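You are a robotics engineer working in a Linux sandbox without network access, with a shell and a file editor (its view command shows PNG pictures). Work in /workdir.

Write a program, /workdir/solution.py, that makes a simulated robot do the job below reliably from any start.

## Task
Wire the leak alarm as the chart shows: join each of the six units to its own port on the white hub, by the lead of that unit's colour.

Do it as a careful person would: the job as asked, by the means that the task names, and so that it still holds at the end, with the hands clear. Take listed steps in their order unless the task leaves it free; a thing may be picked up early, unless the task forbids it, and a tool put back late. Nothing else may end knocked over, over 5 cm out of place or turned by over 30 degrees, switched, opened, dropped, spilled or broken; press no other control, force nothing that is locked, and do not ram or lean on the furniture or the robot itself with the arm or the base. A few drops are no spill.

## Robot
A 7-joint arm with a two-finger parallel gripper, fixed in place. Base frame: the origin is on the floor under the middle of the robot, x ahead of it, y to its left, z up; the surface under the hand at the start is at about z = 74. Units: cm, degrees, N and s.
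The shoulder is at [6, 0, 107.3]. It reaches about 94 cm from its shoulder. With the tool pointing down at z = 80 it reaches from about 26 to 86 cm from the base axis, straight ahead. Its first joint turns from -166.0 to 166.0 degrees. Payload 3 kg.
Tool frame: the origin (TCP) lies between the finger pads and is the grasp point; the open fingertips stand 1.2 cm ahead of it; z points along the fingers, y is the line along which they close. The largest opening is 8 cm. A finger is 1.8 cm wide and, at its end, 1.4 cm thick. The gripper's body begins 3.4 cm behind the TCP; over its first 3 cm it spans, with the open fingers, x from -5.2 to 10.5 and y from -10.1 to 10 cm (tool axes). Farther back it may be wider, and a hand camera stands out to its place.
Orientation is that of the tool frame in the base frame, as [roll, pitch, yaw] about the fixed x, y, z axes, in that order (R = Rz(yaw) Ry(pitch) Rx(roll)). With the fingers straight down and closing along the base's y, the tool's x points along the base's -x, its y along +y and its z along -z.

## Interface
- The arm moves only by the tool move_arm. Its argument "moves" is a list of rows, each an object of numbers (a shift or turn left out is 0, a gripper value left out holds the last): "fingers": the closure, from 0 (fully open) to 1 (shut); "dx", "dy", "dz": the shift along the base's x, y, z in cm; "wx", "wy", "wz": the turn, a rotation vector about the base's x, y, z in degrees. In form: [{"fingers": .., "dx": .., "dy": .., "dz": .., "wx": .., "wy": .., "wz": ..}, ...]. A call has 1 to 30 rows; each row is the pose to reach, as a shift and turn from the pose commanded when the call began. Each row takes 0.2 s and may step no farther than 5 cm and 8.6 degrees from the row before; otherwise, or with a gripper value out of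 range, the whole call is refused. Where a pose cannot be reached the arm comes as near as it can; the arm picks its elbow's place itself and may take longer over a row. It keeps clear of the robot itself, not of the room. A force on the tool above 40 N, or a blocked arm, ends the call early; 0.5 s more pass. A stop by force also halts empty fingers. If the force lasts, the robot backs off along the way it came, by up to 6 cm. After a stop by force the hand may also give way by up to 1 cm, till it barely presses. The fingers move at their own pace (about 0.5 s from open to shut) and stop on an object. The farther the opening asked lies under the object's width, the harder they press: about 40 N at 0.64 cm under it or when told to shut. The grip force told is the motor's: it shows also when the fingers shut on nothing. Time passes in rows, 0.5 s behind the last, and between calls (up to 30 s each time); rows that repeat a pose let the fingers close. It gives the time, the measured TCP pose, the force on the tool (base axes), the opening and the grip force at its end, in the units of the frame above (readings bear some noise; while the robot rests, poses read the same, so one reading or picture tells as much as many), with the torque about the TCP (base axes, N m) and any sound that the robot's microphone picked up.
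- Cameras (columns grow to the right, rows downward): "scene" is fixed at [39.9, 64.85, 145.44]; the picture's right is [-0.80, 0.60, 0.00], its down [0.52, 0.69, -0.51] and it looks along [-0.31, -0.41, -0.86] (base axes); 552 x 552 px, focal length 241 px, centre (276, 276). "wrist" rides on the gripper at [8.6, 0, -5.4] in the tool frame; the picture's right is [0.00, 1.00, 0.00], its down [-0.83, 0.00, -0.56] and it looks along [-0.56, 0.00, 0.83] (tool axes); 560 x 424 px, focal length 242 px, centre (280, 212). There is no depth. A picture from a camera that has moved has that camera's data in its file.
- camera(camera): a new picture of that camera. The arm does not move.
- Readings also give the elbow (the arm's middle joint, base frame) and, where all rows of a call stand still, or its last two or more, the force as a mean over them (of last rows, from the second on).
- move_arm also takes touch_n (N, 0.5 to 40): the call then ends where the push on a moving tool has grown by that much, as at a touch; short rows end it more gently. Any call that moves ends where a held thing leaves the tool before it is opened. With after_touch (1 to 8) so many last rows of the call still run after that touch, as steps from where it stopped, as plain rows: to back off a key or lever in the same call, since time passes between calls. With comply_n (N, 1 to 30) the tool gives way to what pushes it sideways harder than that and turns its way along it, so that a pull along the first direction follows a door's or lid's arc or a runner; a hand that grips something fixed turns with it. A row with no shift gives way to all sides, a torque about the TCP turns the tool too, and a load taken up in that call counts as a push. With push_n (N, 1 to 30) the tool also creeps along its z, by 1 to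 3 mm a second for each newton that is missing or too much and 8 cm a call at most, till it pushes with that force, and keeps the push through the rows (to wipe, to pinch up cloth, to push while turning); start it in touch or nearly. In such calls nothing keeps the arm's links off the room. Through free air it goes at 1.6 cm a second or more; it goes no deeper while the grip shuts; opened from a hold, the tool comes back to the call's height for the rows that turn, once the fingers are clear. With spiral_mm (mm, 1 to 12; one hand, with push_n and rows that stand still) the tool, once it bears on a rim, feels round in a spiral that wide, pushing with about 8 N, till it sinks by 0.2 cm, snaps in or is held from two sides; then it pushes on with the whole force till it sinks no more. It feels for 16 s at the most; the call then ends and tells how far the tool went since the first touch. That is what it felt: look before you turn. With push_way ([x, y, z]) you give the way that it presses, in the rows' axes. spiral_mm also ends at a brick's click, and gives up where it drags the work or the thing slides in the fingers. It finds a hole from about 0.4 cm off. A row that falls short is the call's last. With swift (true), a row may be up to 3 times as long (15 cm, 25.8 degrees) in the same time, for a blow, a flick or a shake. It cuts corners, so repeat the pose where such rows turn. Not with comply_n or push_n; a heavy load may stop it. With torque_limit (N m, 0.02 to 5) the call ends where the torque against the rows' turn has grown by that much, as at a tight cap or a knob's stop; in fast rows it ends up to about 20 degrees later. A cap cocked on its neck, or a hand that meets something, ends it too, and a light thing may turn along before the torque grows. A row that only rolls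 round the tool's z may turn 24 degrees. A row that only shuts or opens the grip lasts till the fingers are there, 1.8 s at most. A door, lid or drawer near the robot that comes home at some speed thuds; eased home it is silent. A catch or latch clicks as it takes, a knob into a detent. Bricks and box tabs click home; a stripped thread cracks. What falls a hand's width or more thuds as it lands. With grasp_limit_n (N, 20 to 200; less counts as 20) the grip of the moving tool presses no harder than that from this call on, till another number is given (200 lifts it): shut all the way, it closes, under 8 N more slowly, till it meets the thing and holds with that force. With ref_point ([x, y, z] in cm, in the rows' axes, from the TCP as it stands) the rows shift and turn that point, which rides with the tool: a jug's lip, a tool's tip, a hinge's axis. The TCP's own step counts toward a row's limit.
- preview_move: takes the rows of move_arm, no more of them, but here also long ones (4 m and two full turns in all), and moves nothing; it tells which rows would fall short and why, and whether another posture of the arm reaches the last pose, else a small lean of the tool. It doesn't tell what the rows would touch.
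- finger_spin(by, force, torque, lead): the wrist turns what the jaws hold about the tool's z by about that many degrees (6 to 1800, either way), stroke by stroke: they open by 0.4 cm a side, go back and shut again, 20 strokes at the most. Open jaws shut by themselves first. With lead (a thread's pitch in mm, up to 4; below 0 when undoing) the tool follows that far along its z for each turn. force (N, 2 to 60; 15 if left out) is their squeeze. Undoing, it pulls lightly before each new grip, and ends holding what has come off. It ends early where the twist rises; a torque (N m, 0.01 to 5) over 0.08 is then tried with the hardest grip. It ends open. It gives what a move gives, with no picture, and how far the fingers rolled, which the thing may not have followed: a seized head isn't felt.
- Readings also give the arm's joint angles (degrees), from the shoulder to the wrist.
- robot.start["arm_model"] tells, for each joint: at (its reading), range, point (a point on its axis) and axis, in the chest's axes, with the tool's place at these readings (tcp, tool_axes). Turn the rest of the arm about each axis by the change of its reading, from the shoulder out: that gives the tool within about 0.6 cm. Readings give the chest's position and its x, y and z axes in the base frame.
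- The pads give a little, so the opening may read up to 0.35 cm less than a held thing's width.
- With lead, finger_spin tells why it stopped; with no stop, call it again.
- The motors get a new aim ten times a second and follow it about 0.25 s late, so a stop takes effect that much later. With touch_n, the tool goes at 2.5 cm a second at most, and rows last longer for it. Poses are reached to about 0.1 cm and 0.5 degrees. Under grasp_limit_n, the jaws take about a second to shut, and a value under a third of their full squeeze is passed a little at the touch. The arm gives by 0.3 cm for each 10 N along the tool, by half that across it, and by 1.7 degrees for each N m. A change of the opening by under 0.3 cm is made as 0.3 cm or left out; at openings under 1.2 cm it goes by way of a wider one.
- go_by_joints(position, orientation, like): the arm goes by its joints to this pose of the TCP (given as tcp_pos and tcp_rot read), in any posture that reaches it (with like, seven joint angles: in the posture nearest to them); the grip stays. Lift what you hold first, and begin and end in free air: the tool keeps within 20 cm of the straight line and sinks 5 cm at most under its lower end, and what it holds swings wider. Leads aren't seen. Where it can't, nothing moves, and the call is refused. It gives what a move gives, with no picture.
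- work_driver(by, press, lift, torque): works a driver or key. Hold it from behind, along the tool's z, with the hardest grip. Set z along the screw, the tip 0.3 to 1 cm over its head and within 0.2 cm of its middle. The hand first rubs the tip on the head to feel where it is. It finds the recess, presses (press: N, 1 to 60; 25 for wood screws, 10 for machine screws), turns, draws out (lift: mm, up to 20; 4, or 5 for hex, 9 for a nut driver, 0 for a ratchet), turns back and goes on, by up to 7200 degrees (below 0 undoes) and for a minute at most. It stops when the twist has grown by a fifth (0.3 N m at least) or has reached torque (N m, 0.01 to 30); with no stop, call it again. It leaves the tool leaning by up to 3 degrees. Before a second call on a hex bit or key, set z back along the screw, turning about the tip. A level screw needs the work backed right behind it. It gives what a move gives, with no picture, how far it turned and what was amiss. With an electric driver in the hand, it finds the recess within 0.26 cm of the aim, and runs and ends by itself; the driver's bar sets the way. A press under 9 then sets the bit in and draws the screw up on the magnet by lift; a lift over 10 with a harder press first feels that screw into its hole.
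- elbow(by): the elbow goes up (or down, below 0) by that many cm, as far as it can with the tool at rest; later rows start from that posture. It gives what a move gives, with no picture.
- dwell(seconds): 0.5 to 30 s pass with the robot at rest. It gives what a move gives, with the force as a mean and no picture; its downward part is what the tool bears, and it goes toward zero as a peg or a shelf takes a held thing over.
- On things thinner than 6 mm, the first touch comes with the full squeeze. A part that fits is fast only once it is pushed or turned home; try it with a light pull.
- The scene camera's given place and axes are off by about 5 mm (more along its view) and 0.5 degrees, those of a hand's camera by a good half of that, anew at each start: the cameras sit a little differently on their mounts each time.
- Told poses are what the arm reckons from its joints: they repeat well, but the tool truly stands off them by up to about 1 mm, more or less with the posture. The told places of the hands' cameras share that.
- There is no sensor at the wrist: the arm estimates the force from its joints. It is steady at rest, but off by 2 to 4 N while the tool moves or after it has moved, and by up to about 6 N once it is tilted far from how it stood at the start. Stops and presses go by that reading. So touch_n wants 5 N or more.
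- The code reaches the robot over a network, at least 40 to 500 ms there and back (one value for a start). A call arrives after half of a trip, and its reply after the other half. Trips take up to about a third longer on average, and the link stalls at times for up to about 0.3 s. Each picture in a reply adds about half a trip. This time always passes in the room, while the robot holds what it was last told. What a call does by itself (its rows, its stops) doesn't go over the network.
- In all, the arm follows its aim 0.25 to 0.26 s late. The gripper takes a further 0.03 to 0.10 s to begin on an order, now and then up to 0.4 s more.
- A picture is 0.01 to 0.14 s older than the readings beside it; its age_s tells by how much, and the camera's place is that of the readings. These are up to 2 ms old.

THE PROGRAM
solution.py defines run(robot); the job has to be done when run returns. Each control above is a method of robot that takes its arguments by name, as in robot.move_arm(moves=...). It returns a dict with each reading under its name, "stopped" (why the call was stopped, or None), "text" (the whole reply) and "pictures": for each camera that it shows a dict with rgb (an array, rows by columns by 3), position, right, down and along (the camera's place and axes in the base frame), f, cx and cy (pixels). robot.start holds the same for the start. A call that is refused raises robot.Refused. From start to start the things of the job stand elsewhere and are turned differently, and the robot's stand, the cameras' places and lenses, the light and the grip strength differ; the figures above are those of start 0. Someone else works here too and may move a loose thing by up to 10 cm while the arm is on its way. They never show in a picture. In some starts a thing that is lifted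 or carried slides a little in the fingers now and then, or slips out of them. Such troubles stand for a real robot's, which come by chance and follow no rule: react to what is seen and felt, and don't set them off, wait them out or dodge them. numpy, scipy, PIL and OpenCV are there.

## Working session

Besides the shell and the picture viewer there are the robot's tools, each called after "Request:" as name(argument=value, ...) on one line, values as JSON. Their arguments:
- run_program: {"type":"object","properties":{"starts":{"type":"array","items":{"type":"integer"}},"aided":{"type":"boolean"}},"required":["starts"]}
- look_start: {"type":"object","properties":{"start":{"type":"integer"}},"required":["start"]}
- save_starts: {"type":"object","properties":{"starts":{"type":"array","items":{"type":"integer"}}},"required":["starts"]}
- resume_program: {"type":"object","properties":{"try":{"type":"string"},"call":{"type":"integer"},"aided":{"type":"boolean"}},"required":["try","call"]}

Start 0 reads:
clock: 0.0
tcp_pos: [6.91, 44.22, 112.61]
tcp_rot: [180.0, 0.0, 180.0]
ft_force: [0.0, 0.0, 0.0]
ft_torque: [0.0, 0.0, 0.0]
gripper_width: 8.01
finger_force: 0.1
joint angles: [65.2, -22.0, 21.1, 131.9, 8.3, 69.0, 81.9]
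elbow: [1.31, -3.02, 139.49]
chest position: [0.02, 0.0, 107.3]
chest axes: [[1.0, 0.0, 0.0], [0.0, 1.0, 0.0], [0.0, 0.0, 1.0]]
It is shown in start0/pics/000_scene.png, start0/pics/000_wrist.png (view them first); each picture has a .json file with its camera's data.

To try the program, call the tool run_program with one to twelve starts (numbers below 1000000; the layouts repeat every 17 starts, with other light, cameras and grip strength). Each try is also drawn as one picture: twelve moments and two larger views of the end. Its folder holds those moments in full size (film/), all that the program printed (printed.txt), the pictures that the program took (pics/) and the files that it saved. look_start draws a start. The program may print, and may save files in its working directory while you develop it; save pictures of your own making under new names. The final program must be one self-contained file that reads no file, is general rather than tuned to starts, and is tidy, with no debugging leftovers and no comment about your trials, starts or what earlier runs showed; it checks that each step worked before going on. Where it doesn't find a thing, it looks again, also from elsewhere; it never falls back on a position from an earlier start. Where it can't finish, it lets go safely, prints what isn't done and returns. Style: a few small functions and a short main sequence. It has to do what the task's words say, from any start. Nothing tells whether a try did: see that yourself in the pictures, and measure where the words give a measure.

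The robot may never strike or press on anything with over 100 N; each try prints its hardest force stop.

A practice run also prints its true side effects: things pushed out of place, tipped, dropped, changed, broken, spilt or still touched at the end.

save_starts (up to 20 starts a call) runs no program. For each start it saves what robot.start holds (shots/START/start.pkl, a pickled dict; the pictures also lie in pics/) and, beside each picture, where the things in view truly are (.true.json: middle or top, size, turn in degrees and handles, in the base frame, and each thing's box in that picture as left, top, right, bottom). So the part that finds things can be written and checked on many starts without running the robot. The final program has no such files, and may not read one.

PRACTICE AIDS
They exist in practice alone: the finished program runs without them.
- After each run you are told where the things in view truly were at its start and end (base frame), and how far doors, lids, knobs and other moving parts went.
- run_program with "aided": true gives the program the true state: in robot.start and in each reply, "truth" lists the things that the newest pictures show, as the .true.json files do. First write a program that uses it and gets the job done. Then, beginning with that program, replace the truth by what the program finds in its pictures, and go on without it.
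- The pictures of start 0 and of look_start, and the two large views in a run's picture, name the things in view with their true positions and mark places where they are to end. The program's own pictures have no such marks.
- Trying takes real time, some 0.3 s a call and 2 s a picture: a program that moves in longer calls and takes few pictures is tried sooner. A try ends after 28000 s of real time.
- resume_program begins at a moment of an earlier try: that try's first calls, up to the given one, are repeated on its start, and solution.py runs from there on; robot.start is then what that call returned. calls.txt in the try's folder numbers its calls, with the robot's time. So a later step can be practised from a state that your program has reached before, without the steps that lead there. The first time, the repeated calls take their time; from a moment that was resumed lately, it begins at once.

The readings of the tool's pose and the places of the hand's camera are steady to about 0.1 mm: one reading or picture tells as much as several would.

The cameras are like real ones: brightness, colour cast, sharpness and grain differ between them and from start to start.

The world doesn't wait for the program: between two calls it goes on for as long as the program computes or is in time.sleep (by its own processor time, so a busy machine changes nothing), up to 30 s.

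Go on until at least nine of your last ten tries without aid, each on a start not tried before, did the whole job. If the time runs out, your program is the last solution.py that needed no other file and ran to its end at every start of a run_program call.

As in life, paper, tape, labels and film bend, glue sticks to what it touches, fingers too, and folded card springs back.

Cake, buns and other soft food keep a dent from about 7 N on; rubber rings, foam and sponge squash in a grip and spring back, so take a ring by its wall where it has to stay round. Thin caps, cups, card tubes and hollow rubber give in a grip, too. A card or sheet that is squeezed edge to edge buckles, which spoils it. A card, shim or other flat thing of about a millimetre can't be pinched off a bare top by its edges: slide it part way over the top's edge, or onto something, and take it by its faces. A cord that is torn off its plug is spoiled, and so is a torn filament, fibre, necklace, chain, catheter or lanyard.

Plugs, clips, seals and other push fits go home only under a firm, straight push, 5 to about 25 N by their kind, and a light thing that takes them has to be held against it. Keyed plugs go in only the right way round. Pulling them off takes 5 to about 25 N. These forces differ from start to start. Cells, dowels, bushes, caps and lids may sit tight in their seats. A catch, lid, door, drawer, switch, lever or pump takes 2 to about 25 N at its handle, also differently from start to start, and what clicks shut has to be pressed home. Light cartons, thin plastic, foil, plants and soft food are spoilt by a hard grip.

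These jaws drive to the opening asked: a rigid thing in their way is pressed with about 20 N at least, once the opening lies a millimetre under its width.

```bash
cd /workdir; ls -laR . | head -50; cat start0/pics/*.json; nproc; free -g; python3 -V
```

```text
.:
total 16
drwxr-xr-x  4 agent agent 4096 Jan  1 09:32 .
drwxr-xr-x 22 root  root  4096 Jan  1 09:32 ..
drwxr-xr-x  2 agent agent 4096 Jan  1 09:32 pics
drwxr-xr-x  3 agent agent 4096 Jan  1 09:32 start0

./pics:
total 8
drwxr-xr-x 2 agent agent 4096 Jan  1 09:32 .
drwxr-xr-x 4 agent agent 4096 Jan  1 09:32 ..

./start0:
total 12
drwxr-xr-x 3 agent agent 4096 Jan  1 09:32 .
drwxr-xr-x 4 agent agent 4096 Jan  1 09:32 ..
drwxr-xr-x 2 agent agent 4096 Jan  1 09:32 pics

./start0/pics:
total 860
drwxr-xr-x 2 agent agent   4096 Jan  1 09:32 .
drwxr-xr-x 3 agent agent   4096 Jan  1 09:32 ..
-rw-r--r-- 1 agent agent    193 Jan  1  1970 000_scene.json
-rw-r--r-- 1 agent agent 462642 Jan  1  1970 000_scene.png
-rw-r--r-- 1 agent agent    191 Jan  1  1970 000_wrist.json
-rw-r--r-- 1 agent agent 398125 Jan  1  1970 000_wrist.png
{"position": [39.9, 64.85, 145.44], "right": [-0.7983, 0.6022, 0.0], "down": [0.5177, 0.6862, -0.511], "along": [-0.3078, -0.408, -0.8596], "f": 241.4, "cx": 276.0, "cy": 276.0, "age_s": 0.114}{"position": [-1.65, 44.22, 118.1], "right": [-0.0, 1.0, -0.0005], "down": [0.8256, 0.0003, 0.5642], "along": [0.5642, -0.0004, -0.8256], "f": 242.5, "cx": 280.0, "cy": 212.0, "age_s": 0.136}2
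               total        used        free      shared  buff/cache   available
Mem:               3           0           3           0           0           3
Swap:              0           0           0
Python 3.13.15
```

View /workdir/start0/pics/000_scene.png

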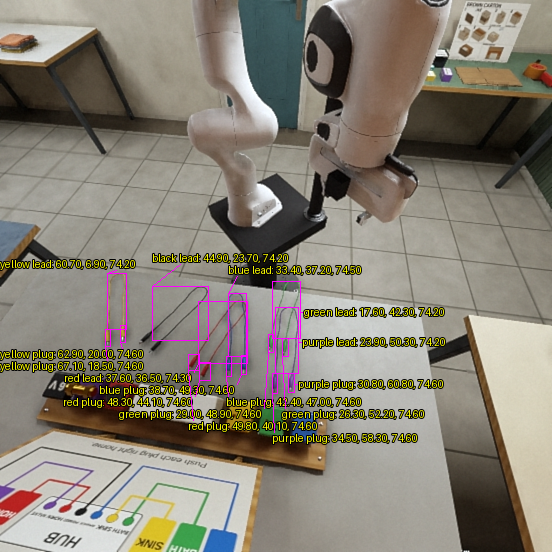

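View /workdir/start0/pics/000_wrist.png

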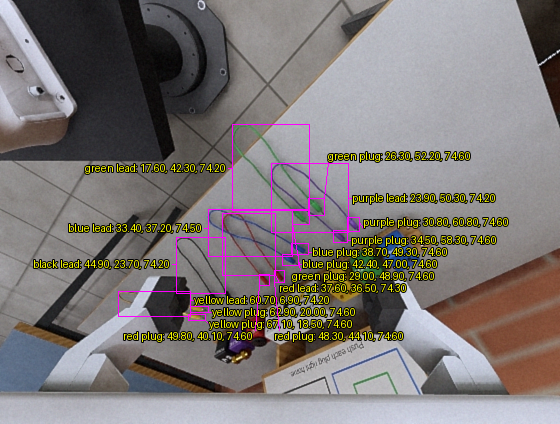

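Request:
save_starts(starts=[0,1,2,3,4,5,6,7,8,9,10,11,12,13,14,15,16])

```text
shots/0: start.pkl, pics/000_scene.true.json, pics/000_wrist.true.json
shots/1: start.pkl, pics/000_scene.true.json, pics/000_wrist.true.json
shots/2: start.pkl, pics/000_scene.true.json, pics/000_wrist.true.json
shots/3: start.pkl, pics/000_scene.true.json, pics/000_wrist.true.json
shots/4: start.pkl, pics/000_scene.true.json, pics/000_wrist.true.json
shots/5: start.pkl, pics/000_scene.true.json, pics/000_wrist.true.json
shots/6: start.pkl, pics/000_scene.true.json, pics/000_wrist.true.json
shots/7: start.pkl, pics/000_scene.true.json, pics/000_wrist.true.json
shots/8: start.pkl, pics/000_scene.true.json, pics/000_wrist.true.json
shots/9: start.pkl, pics/000_scene.true.json, pics/000_wrist.true.json
shots/10: start.pkl, pics/000_scene.true.json, pics/000_wrist.true.json
shots/11: start.pkl, pics/000_scene.true.json, pics/000_wrist.true.json
shots/12: start.pkl, pics/000_scene.true.json, pics/000_wrist.true.json
shots/13: start.pkl, pics/000_scene.true.json, pics/000_wrist.true.json
shots/14: start.pkl, pics/000_scene.true.json, pics/000_wrist.true.json
shots/15: start.pkl, pics/000_scene.true.json, pics/000_wrist.true.json
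shots/16: start.pkl, pics/000_scene.true.json, pics/000_wrist.true.json
```

```bash
cd /workdir; ls -R shots/0; python3 -c "
import json
for n in ['scene','wrist']:
    d=json.load(open(f'shots/0/pics/000_{n}.true.json'))
    print(type(d))
    for t in (d if isinstance(d,list) else d.items()): print(t)
import pickle
s=pickle.load(open('shots/0/start.pkl','rb'))
for k,v in s.items():
    if k!='pictures': print(k,':',v)
for k,v in s['pictures'].items(): print(k,{a:(b if a!='rgb' else b.shape) for a,b in v.items()})
"; pip list 2>/dev/null
```

```text
shots/0:
pics
start.pkl

shots/0/pics:
000_scene.json
000_scene.png
000_scene.true.json
000_wrist.json
000_wrist.png
000_wrist.true.json
<class 'dict'>
('time_s', 0.0)
('things', [{'name': 'blue lead', 'centre': [33.4, 37.2, 74.5], 'corners': [[37.2, 47.3, 74.6], [27.6, 30.0, 74.2], [30.0, 28.4, 74.6], [40.8, 45.1, 74.6]], 'top_z': 74.9, 'box': [228, 293, 246, 356]}, {'name': 'blue plug', 'centre': [38.7, 49.3, 74.6], 'size': [1.2, 1.2, 5.3], 'yaw': -37.0, 'tilt': 90, 'foot_top_z': [73.8, 75.4], 'box': [241, 355, 246, 374]}, {'name': 'blue plug', 'centre': [42.4, 47.0, 74.6], 'size': [1.2, 1.2, 5.3], 'yaw': -39.0, 'tilt': 90, 'foot_top_z': [73.8, 75.4], 'box': [226, 356, 231, 376]}, {'name': 'green lead', 'centre': [17.6, 42.3, 74.2], 'corners': [[9.5, 38.2, 73.9], [11.8, 35.6, 73.9], [27.3, 47.2, 74.6], [24.6, 50.6, 74.6]], 'top_z': 74.6, 'box': [272, 281, 300, 338]}, {'name': 'green plug', 'centre': [26.3, 52.2, 74.6], 'size': [1.2, 1.2, 5.3], 'yaw': -47.0, 'tilt': 90, 'foot_top_z': [74.0, 75.3], 'box': [282, 338, 288, 356]}, {'name': 'green plug', 'centre': [29.0, 48.9, 74.6], 'size': [1.2, 1.2, 5.3], 'yaw': -45.0, 'tilt': 90, 'foot_top_z': [73.9, 75.3], 'box': [268, 334, 273, 352]}, {'name': 'yellow lead', 'centre': [60.7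, 6.9, 74.2], 'corners': [[62.1, 17.7, 74.6], [56.0, -1.2, 74.2], [59.1, -2.0, 74.2], [66.3, 16.2, 74.6]], 'top_z': 74.6, 'box': [107, 273, 126, 329]}, {'name': 'yellow plug', 'centre': [62.9, 20.0, 74.6], 'size': [1.2, 1.2, 5.3], 'yaw': -19.0, 'tilt': 90, 'foot_top_z': [74.0, 75.2], 'box': [120, 325, 125, 342]}, {'name': 'yellow plug', 'centre': [67.1, 18.5, 74.6], 'size': [1.2, 1.2, 5.3], 'yaw': -19.0, 'tilt': 90, 'foot_top_z': [74.0, 75.2], 'box': [105, 329, 110, 346]}, {'name': 'red lead', 'centre': [37.6, 36.5, 74.3], 'corners': [[28.4, 34.7, 74.4], [29.8, 31.6, 74.8], [47.9, 39.0, 74.6], [46.4, 43.0, 74.6]], 'top_z': 74.8, 'box': [198, 301, 247, 363]}, {'name': 'red plug', 'centre': [48.3, 44.1, 74.6], 'size': [1.2, 1.2, 4.8], 'yaw': -60.0, 'tilt': 90, 'foot_top_z': [73.8, 75.4], 'box': [199, 362, 210, 380]}, {'name': 'red plug', 'centre': [49.8, 40.1, 74.6], 'size': [1.2, 1.2, 4.8], 'yaw': -61.0, 'tilt': 90, 'foot_top_z': [73.8, 75.4], 'box': [188, 354, 199, 370]}, {'name': 'purple lead', 'centre': [23.9, 50.3, 74.2], 'corners': [[29.2, 59.4, 74.6], [16.6, 44.7, 74.2], [19.4, 42.6, 74.2], [33.0, 56.7, 74.6]], 'top_z': 74.6, 'box': [275, 307, 298, 373]}, {'name': 'purple plug', 'centre': [30.8, 60.8, 74.6], 'size': [1.2, 1.2, 4.8], 'yaw': -49.0, 'tilt': 90, 'foot_top_z': [74.0, 75.2], 'box': [288, 373, 294, 392]}, {'name': 'purple plug', 'centre': [34.5, 58.3, 74.6], 'size': [1.2, 1.2, 4.8], 'yaw': -42.0, 'tilt': 90, 'foot_top_z': [74.0, 75.2], 'box': [272, 373, 277, 393]}, {'name': 'black lead', 'centre': [44.9, 23.7, 74.2], 'corners': [[35.9, 22.5, 74.2], [37.1, 19.2, 74.2], [55.7, 24.7, 74.6], [54.4, 28.9, 74.6]], 'top_z': 74.6, 'box': [152, 286, 208, 340]}])
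<class 'dict'>
('time_s', 0.0)
('things', [{'name': 'blue lead', 'centre': [33.4, 37.2, 74.5], 'corners': [[37.2, 47.3, 74.6], [27.6, 30.0, 74.2], [30.0, 28.4, 74.6], [40.8, 45.1, 74.6]], 'top_z': 74.9, 'box': [208, 209, 292, 256]}, {'name': 'blue plug', 'centre': [38.7, 49.3, 74.6], 'size': [1.2, 1.2, 5.3], 'yaw': -37.0, 'tilt': 90, 'foot_top_z': [73.8, 75.4], 'box': [291, 243, 308, 254]}, {'name': 'blue plug', 'centre': [42.4, 47.0, 74.6], 'size': [1.2, 1.2, 5.3], 'yaw': -39.0, 'tilt': 90, 'foot_top_z': [73.8, 75.4], 'box': [282, 254, 298, 265]}, {'name': 'green lead', 'centre': [17.6, 42.3, 74.2], 'corners': [[9.5, 38.2, 73.9], [11.8, 35.6, 73.9], [27.3, 47.2, 74.6], [24.6, 50.6, 74.6]], 'top_z': 74.6, 'box': [232, 124, 309, 210]}, {'name': 'green plug', 'centre': [26.3, 52.2, 74.6], 'size': [1.2, 1.2, 5.3], 'yaw': -47.0, 'tilt': 90, 'foot_top_z': [74.0, 75.3], 'box': [308, 198, 324, 215]}, {'name': 'green plug', 'centre': [29.0, 48.9, 74.6], 'size': [1.2, 1.2, 5.3], 'yaw': -45.0, 'tilt': 90, 'foot_top_z': [73.9, 75.3], 'box': [292, 209, 309, 224]}, {'name': 'yellow lead', 'centre': [60.7, 6.9, 74.2], 'corners': [[62.1, 17.7, 74.6], [56.0, -1.2, 74.2], [59.1, -2.0, 74.2], [66.3, 16.2, 74.6]], 'top_z': 74.6, 'box': [118, 291, 190, 316]}, {'name': 'yellow plug', 'centre': [62.9, 20.0, 74.6], 'size': [1.2, 1.2, 5.3], 'yaw': -19.0, 'tilt': 90, 'foot_top_z': [74.0, 75.2], 'box': [190, 306, 208, 312]}, {'name': 'yellow plug', 'centre': [67.1, 18.5, 74.6], 'size': [1.2, 1.2, 5.3], 'yaw': -19.0, 'tilt': 90, 'foot_top_z': [74.0, 75.2], 'box': [188, 314, 205, 320]}, {'name': 'red lead', 'centre': [37.6, 36.5, 74.3], 'corners': [[28.4, 34.7, 74.4], [29.8, 31.6, 74.8], [47.9, 39.0, 74.6], [46.4, 43.0, 74.6]], 'top_z': 74.8, 'box': [222, 213, 275, 275]}, {'name': 'red plug', 'centre':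 [48.3, 44.1, 74.6], 'size': [1.2, 1.2, 4.8], 'yaw': -60.0, 'tilt': 90, 'foot_top_z': [73.8, 75.4], 'box': [274, 270, 284, 282]}, {'name': 'red plug', 'centre': [49.8, 40.1, 74.6], 'size': [1.2, 1.2, 4.8], 'yaw': -61.0, 'tilt': 90, 'foot_top_z': [73.8, 75.4], 'box': [259, 274, 269, 285]}, {'name': 'purple lead', 'centre': [23.9, 50.3, 74.2], 'corners': [[29.2, 59.4, 74.6], [16.6, 44.7, 74.2], [19.4, 42.6, 74.2], [33.0, 56.7, 74.6]], 'top_z': 74.6, 'box': [271, 163, 348, 232]}, {'name': 'purple plug', 'centre': [30.8, 60.8, 74.6], 'size': [1.2, 1.2, 4.8], 'yaw': -49.0, 'tilt': 90, 'foot_top_z': [74.0, 75.2], 'box': [347, 217, 359, 231]}, {'name': 'purple plug', 'centre': [34.5, 58.3, 74.6], 'size': [1.2, 1.2, 4.8], 'yaw': -42.0, 'tilt': 90, 'foot_top_z': [74.0, 75.2], 'box': [333, 230, 347, 242]}, {'name': 'black lead', 'centre': [44.9, 23.7, 74.2], 'corners': [[35.9, 22.5, 74.2], [37.1, 19.2, 74.2], [55.7, 24.7, 74.6], [54.4, 28.9, 74.6]], 'top_z': 74.6, 'box': [176, 237, 225, 293]}])
stopped : None
text : clock: 0.0
tcp_pos: [6.91, 44.22, 112.61]
tcp_rot: [180.0, 0.0, 180.0]
ft_force: [0.0, 0.0, 0.0]
ft_torque: [0.0, 0.0, 0.0]
gripper_width: 8.01
finger_force: 0.1
joint angles: [65.2, -22.0, 21.1, 131.9, 8.3, 69.0, 81.9]
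elbow: [1.31, -3.02, 139.49]
chest position: [0.02, 0.0, 107.3]
chest axes: [[1.0, 0.0, 0.0], [0.0, 1.0, 0.0], [0.0, 0.0, 1.0]]
clock : 0.0
tcp_pos : [6.91, 44.22, 112.61]
tcp_rot : [180.0, 0.0, 180.0]
ft_force : [0.0, 0.0, 0.0]
ft_torque : [0.0, 0.0, 0.0]
gripper_width : 8.01
finger_force : 0.1
joint angles : [65.2, -22.0, 21.1, 131.9, 8.3, 69.0, 81.9]
elbow : [1.31, -3.02, 139.49]
chest position : [0.02, 0.0, 107.3]
chest axes : [[1.0, 0.0, 0.0], [0.0, 1.0, 0.0], [0.0, 0.0, 1.0]]
arm_model : {'at': [65.2, -21.99, 21.08, 131.91, 8.3, 68.97, 81.87], 'range': [[-164.0, 164.0], [-99.0, 99.0], [-164.0, 164.0], [6.0, 174.0], [-164.0, 164.0], [-33.0, 179.0], [-209.0, 119.0]], 'point': [[6.0, 0.0, 0.0], [6.0, 0.0, 0.0], [1.04, -10.74, 29.3], [1.34, -3.02, 32.18], [5.64, 35.53, 26.01], [5.64, 35.53, 26.01], [6.89, 44.24, 15.3]], 'axis': [[0.0, 0.0, 1.0], [-0.9078, 0.4195, 0.0], [-0.1571, -0.34, 0.9272], [-0.9869, 0.0887, -0.1347], [0.132, 0.9238, -0.3593], [-0.9899, 0.1415, 0.0], [0.0, -0.0004, -1.0]], 'slides': [False, False, False, False, False, False, False], 'tcp': [6.89, 44.23, 5.3], 'tool_axes': [[-1.0, 0.0, 0.0], [0.0, 1.0, -0.0004], [0.0, -0.0004, -1.0]]}
scene {'position': array([ 39.9 ,  64.85, 145.44]), 'right': array([-0.7983,  0.6022,  0.    ]), 'down': array([ 0.5177,  0.6862, -0.511 ]), 'along': array([-0.3078, -0.408 , -0.8596]), 'f': 241.4, 'cx': 276.0, 'cy': 276.0, 'age_s': 0.114, 'rgb': (552, 552, 3)}
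wrist {'position': array([ -1.65,  44.22, 118.1 ]), 'right': array([-0.e+00,  1.e+00, -5.e-04]), 'down': array([8.256e-01, 3.000e-04, 5.642e-01]), 'along': array([ 5.642e-01, -4.000e-04, -8.256e-01]), 'f': 242.5, 'cx': 280.0, 'cy': 212.0, 'age_s': 0.136, 'rgb': (424, 560, 3)}
```

```bash
cd /workdir; mkdir -p v; cat > mont.py <<'E'
import pickle,numpy as np,cv2,sys
S=[pickle.load(open(f'shots/{i}/start.pkl','rb')) for i in range(17)]
for k in range(3):
    ims=[S[i]['pictures']['scene']['rgb'] for i in range(k*6,min(17,k*6+6))]
    while len(ims)<6: ims.append(np.zeros_like(ims[0]))
    m=np.vstack([np.hstack(ims[:3]),np.hstack(ims[3:])])
    cv2.imwrite(f'v/sc{k}.png',m[:,:,::-1])
for i,s in enumerate(S):
    p=s['pictures']['scene'];w=s['pictures']['wrist']
    print(i,s['tcp_pos'],s['tcp_rot'],s['chest position'],p['position'],p['along'],p['f'],w['f'],p['rgb'].shape,w['rgb'].shape)
im=S[0]['pictures']['scene']['rgb'][250:,:380]
cv2.imwrite('v/a.png',cv2.resize(im,None,fx=4,fy=4,interpolation=cv2.INTER_CUBIC)[:,:,::-1])
E
python3 mont.py; python3 -c "import cv2,scipy,numpy;print(cv2.__version__,scipy.__version__,numpy.__version__)"; python3 -c "import matplotlib"; python3 -c "import torch";python3 -c "import sklearn"; python3 -c "import numba"; which gcc g++
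```

```text
0 [6.91, 44.22, 112.61] [180.0, 0.0, 180.0] [0.02, 0.0, 107.3] [ 39.9   64.85 145.44] [-0.3078 -0.408  -0.8596] 241.4 242.5 (552, 552, 3) (424, 560, 3)
1 [15.8, 35.41, 107.76] [-179.9, -0.1, 180.0] [-0.0, 0.0, 107.29] [ 39.93  49.9  145.41] [-0.2113 -0.2763 -0.9376] 237.2 242.5 (552, 552, 3) (424, 560, 3)
2 [15.23, 44.69, 112.46] [180.0, 0.0, 180.0] [0.0, 0.0, 107.28] [ 39.89 -49.72 145.56] [-0.3004  0.8124 -0.4998] 212.5 242.5 (552, 552, 3) (424, 560, 3)
3 [39.33, 11.68, 106.6] [-180.0, 0.0, -180.0] [-0.03, 0.01, 107.31] [  5.16  64.77 129.52] [ 0.4496 -0.6417 -0.6214] 220.3 242.5 (552, 552, 3) (424, 560, 3)
4 [36.83, 13.31, 109.11] [-179.9, 0.0, -179.9] [0.01, -0.03, 107.3] [ 39.94  64.83 145.43] [-0.1646 -0.464  -0.8704] 206.1 242.5 (552, 552, 3) (424, 560, 3)
5 [38.04, -7.65, 104.78] [180.0, 0.0, 180.0] [0.0, -0.0, 107.32] [ 39.99  64.74 129.51] [-0.012  -0.7375 -0.6752] 243.6 242.5 (552, 552, 3) (424, 560, 3)
6 [39.65, 10.73, 106.57] [180.0, 0.0, 180.0] [-0.01, 0.01, 107.3] [ 39.95 -64.63 129.71] [-0.1362  0.9856 -0.1   ] 211.1 242.5 (552, 552, 3) (424, 560, 3)
7 [40.63, 26.53, 106.79] [-180.0, 0.0, 180.0] [-0.0, 0.01, 107.3] [ 22.07  64.74 129.52] [ 0.1811 -0.7472 -0.6395] 251.4 242.5 (552, 552, 3) (424, 560, 3)
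8 [36.0, 42.89, 107.45] [-180.0, 0.0, -180.0] [0.02, -0.02, 107.29] [ 39.98 -49.68 129.58] [-0.0464  0.8871 -0.4592] 274.3 242.5 (552, 552, 3) (424, 560, 3)
9 [17.37, 43.78, 109.49] [180.0, 0.0, 180.0] [-0.0, -0.01, 107.3] [ 40.02 -49.68 145.59] [ 0.0375  0.9024 -0.4292] 259.4 242.5 (552, 552, 3) (424, 560, 3)
10 [40.25, 21.57, 111.73] [-180.0, -0.1, -180.0] [0.01, 0.01, 107.3] [ 39.97 -64.68 145.47] [-0.067   0.7594 -0.6472] 272.8 242.5 (552, 552, 3) (424, 560, 3)
11 [19.26, 33.72, 105.66] [180.0, 0.0, 180.0] [0.0, -0.0, 107.31] [ 39.93 -49.69 145.59] [-0.209   0.8719 -0.4429] 212.6 242.5 (552, 552, 3) (424, 560, 3)
12 [23.46, 45.21, 112.97] [-180.0, 0.0, 180.0] [0.01, -0.01, 107.3] [  5.17  64.93 129.44] [ 0.4603 -0.1977 -0.8655] 185.0 242.5 (552, 552, 3) (424, 560, 3)
13 [9.03, 52.11, 108.85] [180.0, 0.0, 180.0] [-0.02, 0.01, 107.3] [ 39.91  64.86 145.42] [-0.2431 -0.3878 -0.8891] 264.7 242.5 (552, 552, 3) (424, 560, 3)
14 [21.71, -38.9, 110.77] [-180.0, 0.0, -180.0] [-0.0, -0.0, 107.31] [  5.13 -64.81 129.48] [ 0.3517  0.5543 -0.7544] 207.5 242.5 (552, 552, 3) (424, 560, 3)
15 [31.92, 32.56, 111.02] [-179.9, 0.0, -179.8] [-0.0, -0.0, 107.3] [  5.2   64.83 129.5 ] [ 0.561  -0.4905 -0.6669] 226.1 242.5 (552, 552, 3) (424, 560, 3)
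16 [37.06, 36.22, 105.19] [180.0, 0.0, -180.0] [0.02, -0.0, 107.29] [  5.11  64.79 129.48] [ 0.3005 -0.5877 -0.7512] 223.6 242.5 (552, 552, 3) (424, 560, 3)
4.12.0 1.16.1 2.3.5Traceback (most recent call last):
  File "<string>", line 1, in <module>
    import matplotlib
ModuleNotFoundError: No module named 'matplotlib'
Traceback (most recent call last):
  File "<string>", line 1, in <module>
    import torch
ModuleNotFoundError: No module named 'torch'
Traceback (most recent call last):
  File "<string>", line 1, in <module>
    import sklearn
ModuleNotFoundError: No module named 'sklearn'
Traceback (most recent call last):
  File "<string>", line 1, in <module>
    import numba
ModuleNotFoundError: No module named 'numba'
which: no gcc in (/usr/local/sbin:/usr/local/bin:/usr/sbin:/usr/bin:/sbin:/bin)
which: no g++ in (/usr/local/sbin:/usr/local/bin:/usr/sbin:/usr/bin:/sbin:/bin)
```

View /workdir/v/a.png

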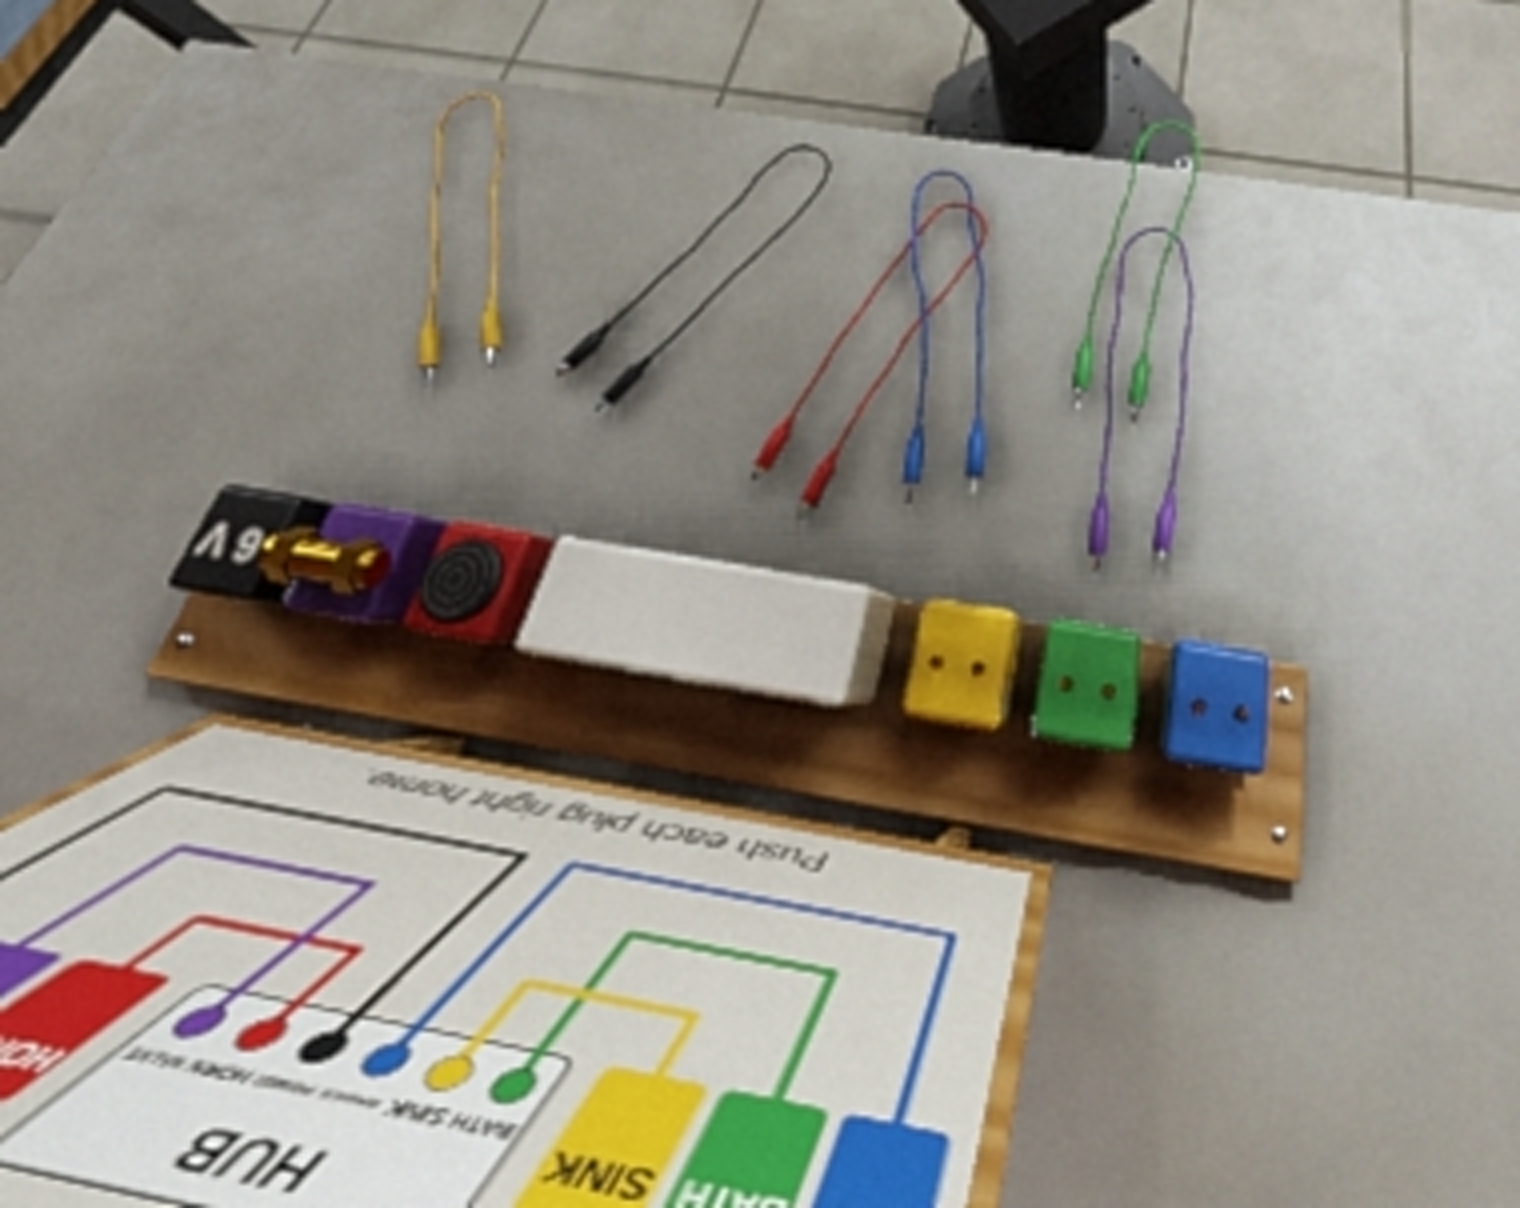

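View /workdir/v/sc0.png

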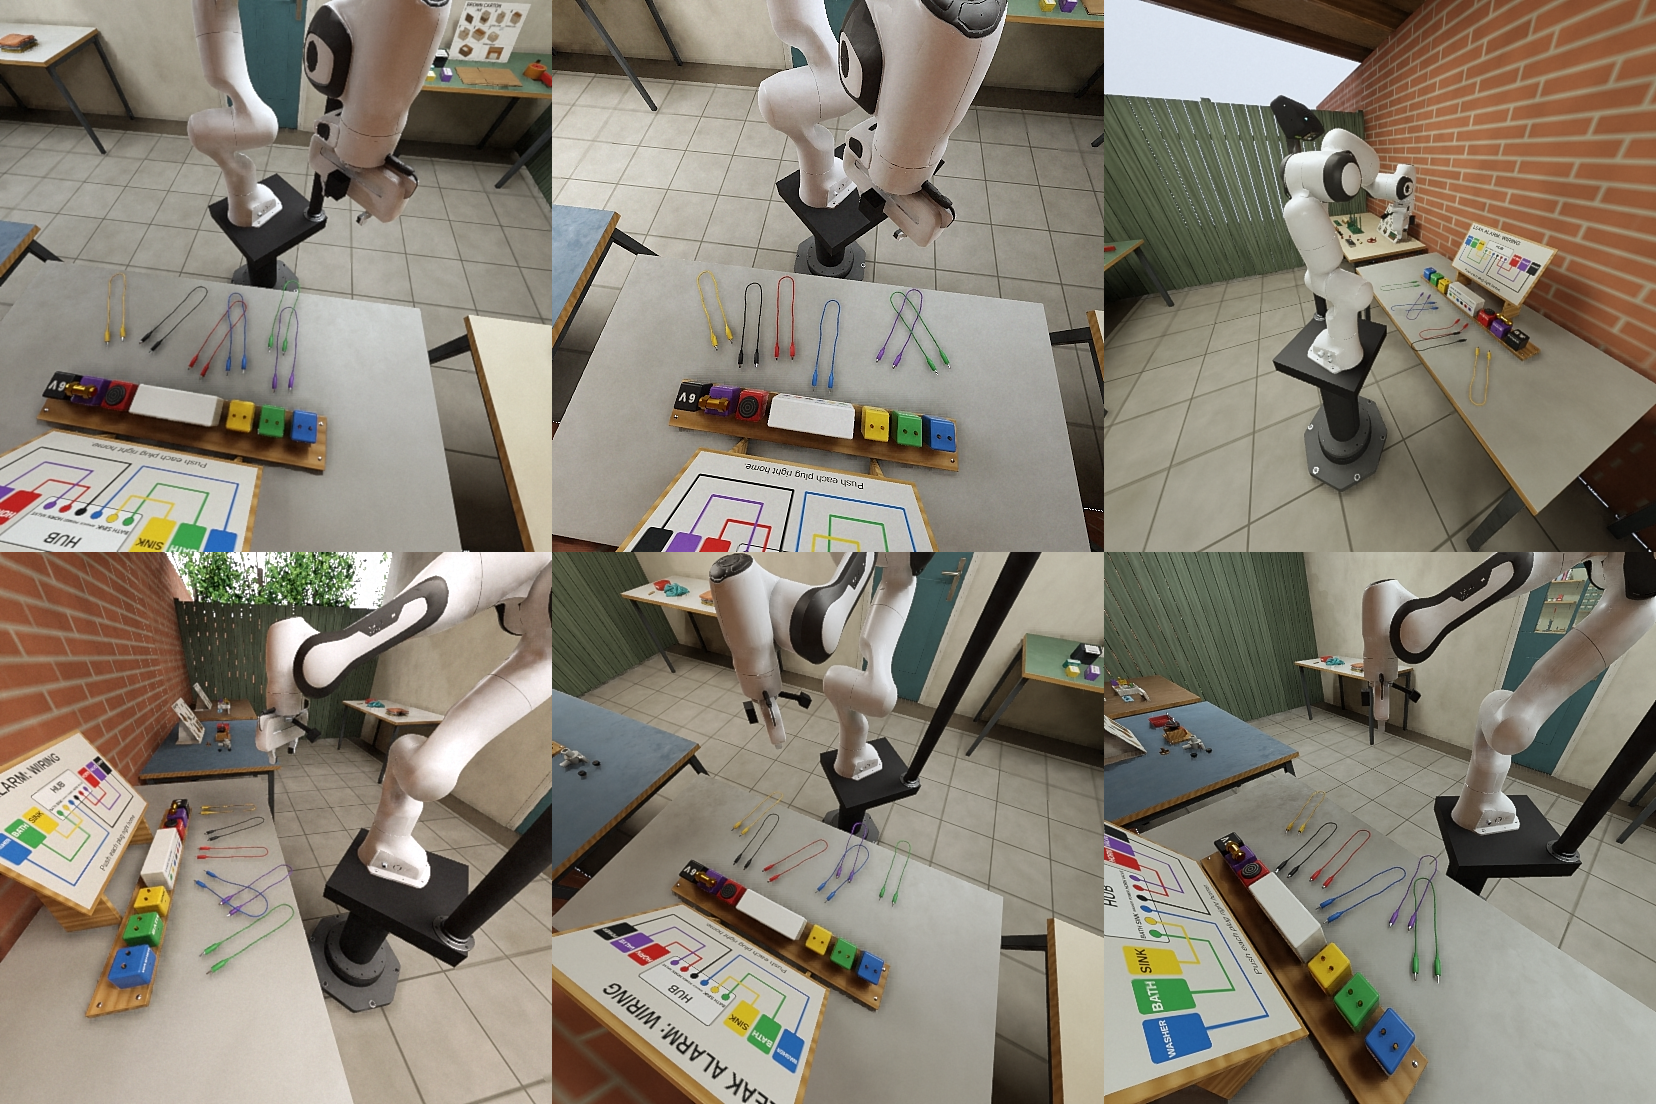

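View /workdir/v/sc1.png

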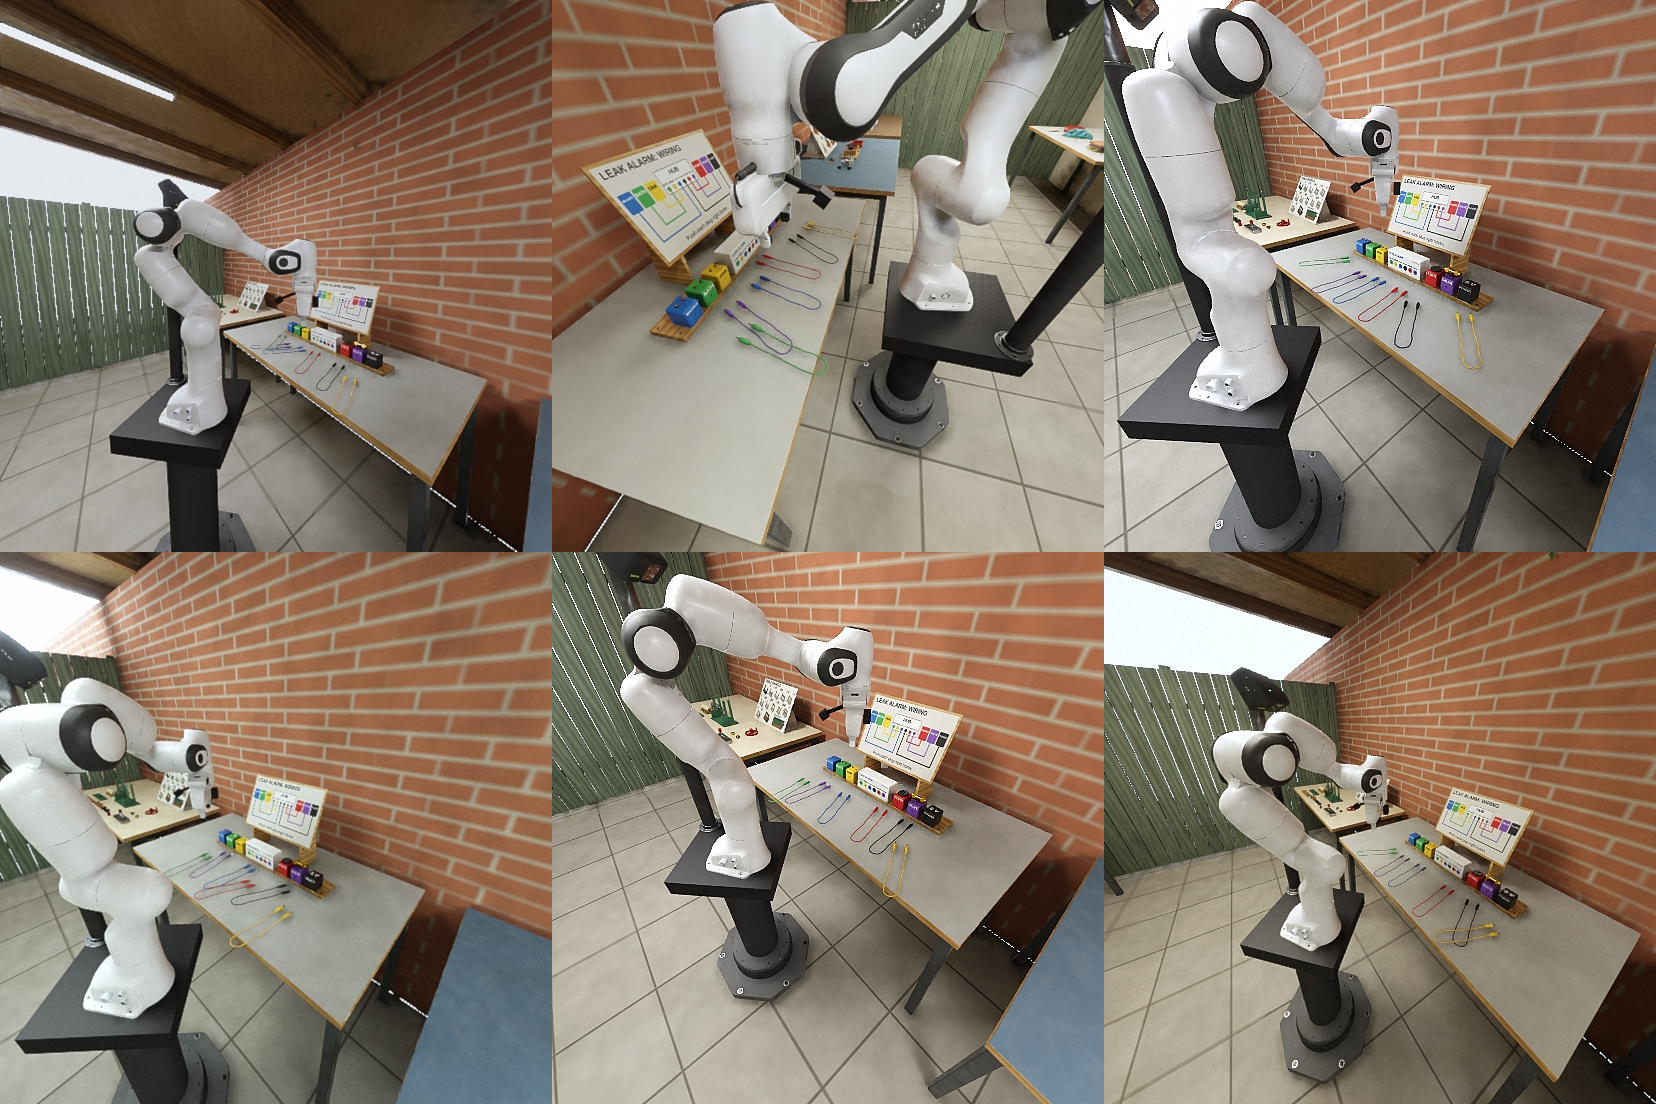

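View /workdir/v/sc2.png

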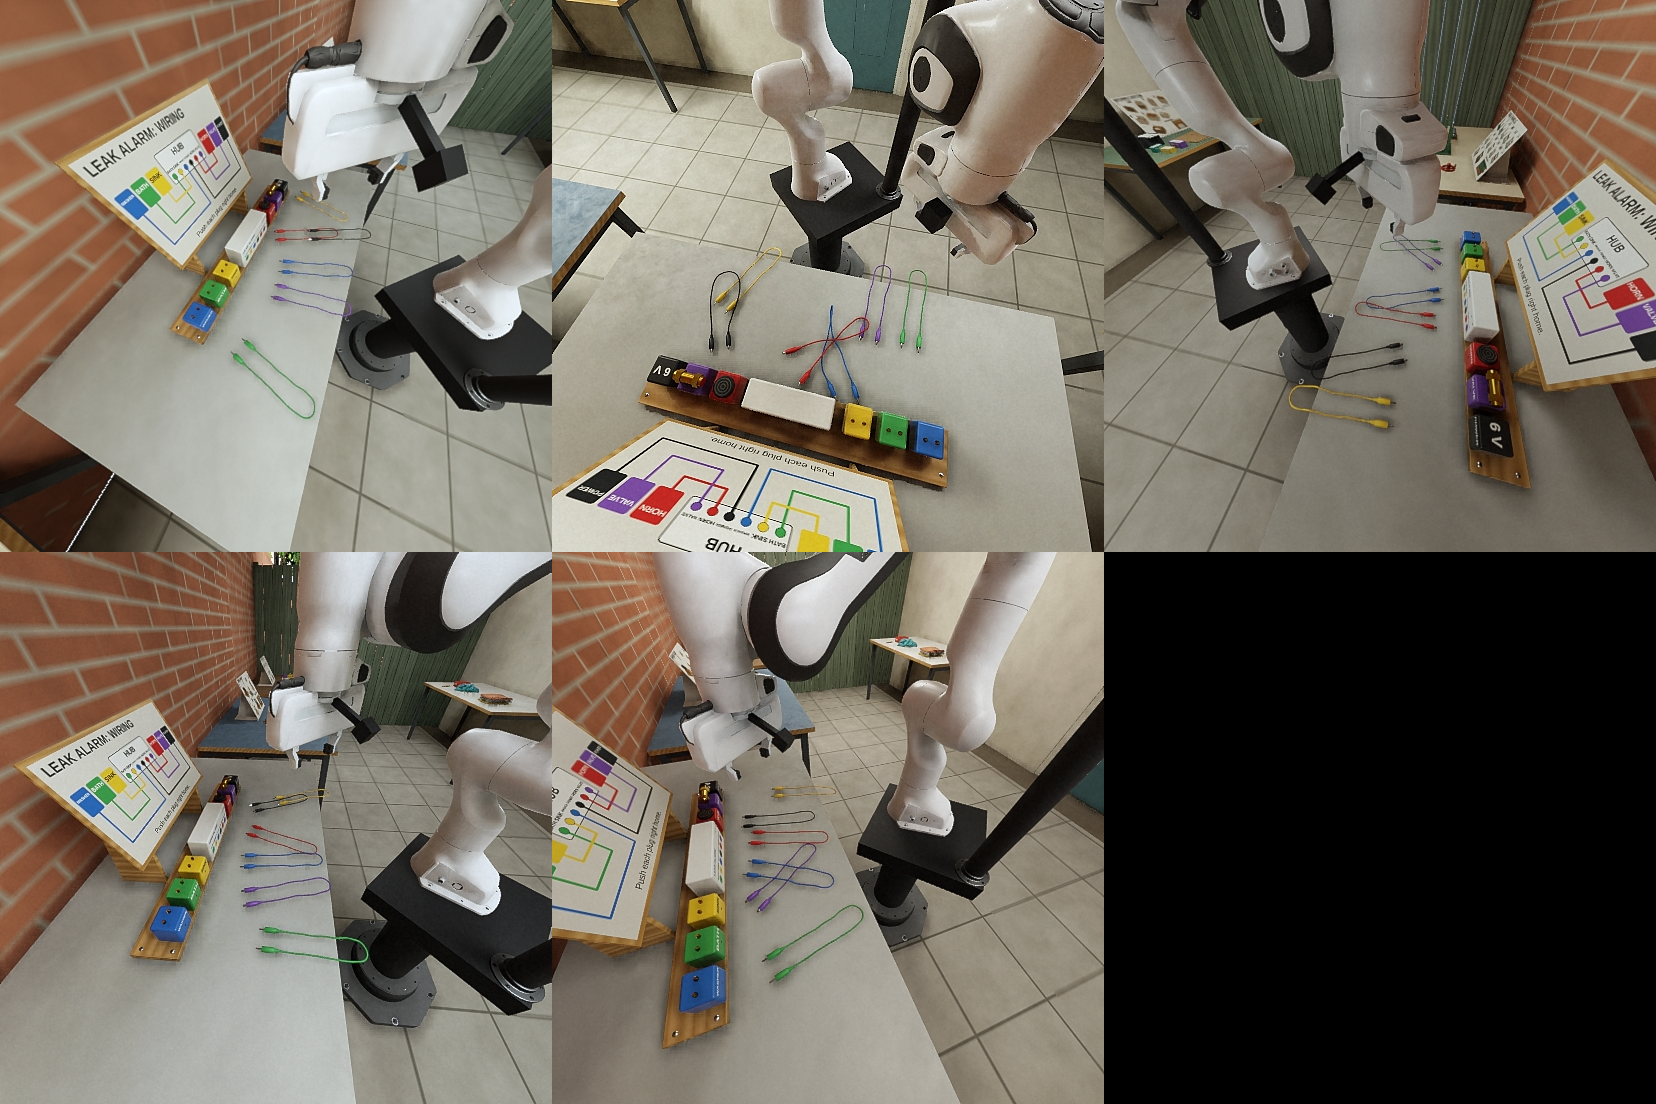

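```bash
cd /workdir; python3 -c "
import json
for i in range(17):
    T={}
    for n in ['scene','wrist']:
        d=json.load(open(f'shots/{i}/pics/000_{n}.true.json'))
        for t in d['things']:
            T[(t['name'],tuple(t['centre']))]=t
    print(i,sorted(set(k[0] for k in T if 'plug' not in k[0] and 'lead' not in k[0])),' '.join(f\"{k[0][:3]}({t['centre'][0]:.0f},{t['centre'][1]:.0f},{t['centre'][2]},{t['yaw']:.0f},{t['size'][2]})\" for k,t in T.items() if 'plug' in k[0]))
    for k,t in T.items():
        if 'plug' not in k[0] and 'lead' not in k[0] and i<7: print('    ',t)
"
```

```text
0 [] blu(39,49,74.6,-37,5.3) blu(42,47,74.6,-39,5.3) gre(26,52,74.6,-47,5.3) gre(29,49,74.6,-45,5.3) yel(63,20,74.6,-19,5.3) yel(67,18,74.6,-19,5.3) red(48,44,74.6,-60,4.8) red(50,40,74.6,-61,4.8) pur(31,61,74.6,-49,4.8) pur(34,58,74.6,-42,4.8)
1 [] blu(42,54,74.6,-45,5.3) blu(45,51,74.6,-45,5.3) gre(13,68,74.6,-16,5.3) gre(17,67,74.6,-11,5.3) yel(57,26,74.6,-13,5.3) yel(62,25,74.6,-13,5.3) red(45,41,74.6,-34,4.8) red(49,38,74.6,-34,4.8) pur(24,60,74.6,-72,4.8) pur(26,56,74.6,-69,4.8)
2 [] blu(34,46,74.7,-63,5.3) blu(36,42,74.6,-61,5.3) gre(20,64,74.6,-56,5.3) gre(22,61,74.6,-56,5.3) yel(56,20,74.6,-7,5.3) yel(60,20,74.6,-7,5.3) red(47,36,74.6,-26,4.8) red(51,34,74.6,-26,4.8) pur(27,52,74.6,-11,4.8) pur(31,52,74.6,-9,4.8)
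3 [] blu(47,44,74.6,-85,5.3) blu(48,39,74.6,-85,5.3) gre(26,56,74.6,-21,5.3) gre(30,55,74.6,-21,5.3) yel(76,17,74.6,-45,5.3) yel(79,14,74.6,-45,5.3) red(56,36,74.6,-52,4.8) red(58,32,74.6,-52,4.8) pur(33,44,74.6,-14,4.8) pur(37,43,74.6,-14,4.8)
4 [] blu(35,53,74.6,-64,5.3) blu(37,49,74.6,-64,5.3) gre(15,60,74.6,-45,5.3) gre(18,57,74.6,-45,5.3) yel(58,19,74.6,-56,5.3) yel(60,15,74.6,-56,5.3) red(51,40,74.6,-77,4.8) red(52,36,74.6,-77,4.8) pur(26,49,74.6,-39,4.8) pur(29,46,74.6,-39,4.8)
5 [] blu(51,37,74.6,-57,5.3) blu(53,33,74.6,-57,5.3) gre(28,48,74.6,-9,5.3) gre(32,48,74.6,-8,5.3) yel(65,5,74.6,-13,5.3) yel(69,4,74.6,-13,5.3) red(53,26,74.6,-32,4.8) red(57,24,74.6,-32,4.8) pur(32,38,74.6,-27,4.8) pur(36,37,74.6,-29,4.8)
6 [] yel(58,28,74.6,-21,5.3) yel(62,26,74.6,-21,5.3) red(44,52,74.6,-23,4.8) red(48,50,74.6,-23,4.8) bla(55,40,74.6,-29,4.8) bla(59,37,74.6,-29,4.8)
7 [] blu(59,12,74.6,-104,5.3) blu(58,8,74.6,-104,5.3) gre(52,32,74.6,-102,5.3) gre(51,27,74.6,-106,5.3) red(62,0,74.6,-98,4.8) red(62,-4,74.6,-98,4.8) pur(61,24,74.6,-114,4.8) pur(59,20,74.6,-114,4.8) bla(56,-17,74.6,-121,4.8) bla(54,-21,74.6,-121,4.8)
8 [] blu(32,54,74.6,-43,5.3) blu(35,51,74.6,-43,5.3) yel(62,29,74.6,-6,5.3) yel(66,28,74.6,-6,5.3) red(40,45,74.6,-34,4.8) red(44,43,74.6,-34,4.8) pur(23,59,74.6,-49,4.8) pur(26,56,74.6,-49,4.8) bla(44,36,74.6,-11,4.8) bla(49,35,74.6,-11,4.8)
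9 [] blu(31,57,74.6,-54,5.3) blu(33,53,74.6,-54,5.3) gre(7,69,74.6,-46,5.3) gre(10,66,74.6,-46,5.3) yel(45,28,74.6,-52,5.3) yel(48,24,74.6,-52,5.3) red(30,45,74.6,-76,4.8) red(33,42,74.6,-76,4.8) pur(17,70,74.6,-36,4.8) pur(21,67,74.6,-36,4.8)
10 [] blu(36,44,74.6,-23,5.3) blu(40,42,74.6,-23,5.3) yel(58,10,74.6,-14,5.3) yel(62,9,74.6,-14,5.3) red(52,33,74.6,-29,4.8) red(56,31,74.6,-29,4.8) pur(26,53,74.6,-47,4.8) pur(30,50,74.6,-47,4.8) bla(62,25,74.6,-39,4.8) bla(66,22,74.6,-39,4.8)
11 [] blu(39,49,74.6,-37,5.3) blu(42,46,74.6,-37,5.3) gre(23,62,74.6,-72,5.3) gre(25,58,74.6,-72,5.3) yel(69,16,74.6,-65,5.3) yel(70,12,74.6,-66,5.3) red(52,34,74.6,-37,4.8) red(56,31,74.6,-37,4.8) pur(29,55,74.6,-34,4.8) pur(33,53,74.6,-34,4.8)
12 [] blu(34,48,74.6,-27,5.3) blu(38,46,74.6,-27,5.3) gre(15,72,74.6,-61,5.3) gre(17,68,74.6,-61,5.3) yel(67,27,74.6,-62,5.3) yel(69,23,74.6,-62,5.3) red(48,44,74.6,-18,4.8) red(52,43,74.6,-18,4.8) pur(26,55,74.6,-38,4.8) pur(30,52,74.6,-38,4.8)
13 [] blu(32,66,74.6,164,5.3) blu(36,62,74.6,-7,5.3) gre(10,65,74.6,-47,5.3) gre(13,61,74.6,-46,5.3) yel(49,29,74.6,-67,5.3) yel(50,25,74.6,-67,5.3) red(40,56,74.6,110,4.8) red(40,48,74.6,76,4.8) pur(18,57,74.6,-47,4.8) pur(22,54,74.6,-47,4.8)
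14 [] blu(43,-39,74.6,-114,5.3) blu(41,-43,74.6,-118,5.3) gre(60,-20,74.6,-131,5.3) gre(58,-24,74.7,-122,5.3) yel(11,-57,74.6,-131,5.3) yel(8,-61,74.6,-131,5.3) red(35,-45,74.6,-129,4.8) red(32,-48,74.6,-136,4.8) pur(53,-30,74.6,-172,4.8) pur(48,-30,74.6,-174,4.8)
15 [] blu(44,43,74.6,-36,5.3) blu(47,40,74.6,-39,5.3) gre(22,53,74.6,-47,5.3) gre(25,50,74.6,-47,5.3) yel(61,13,74.6,-17,5.3) yel(65,11,74.6,-21,5.3) red(54,34,74.6,-64,4.8) red(56,30,74.6,-64,4.8) pur(33,49,74.6,-29,4.8) pur(37,47,74.6,-29,4.8)
16 [] blu(38,46,74.7,-71,5.3) blu(40,42,74.7,-70,5.3) gre(17,62,74.6,-31,5.3) gre(21,60,74.6,-31,5.3) yel(52,15,74.6,-55,5.3) yel(54,11,74.6,-55,5.3) red(45,37,74.6,-61,4.8) red(47,33,74.6,-61,4.8) pur(30,51,74.6,-9,4.8) pur(34,51,74.6,-16,4.8)
```

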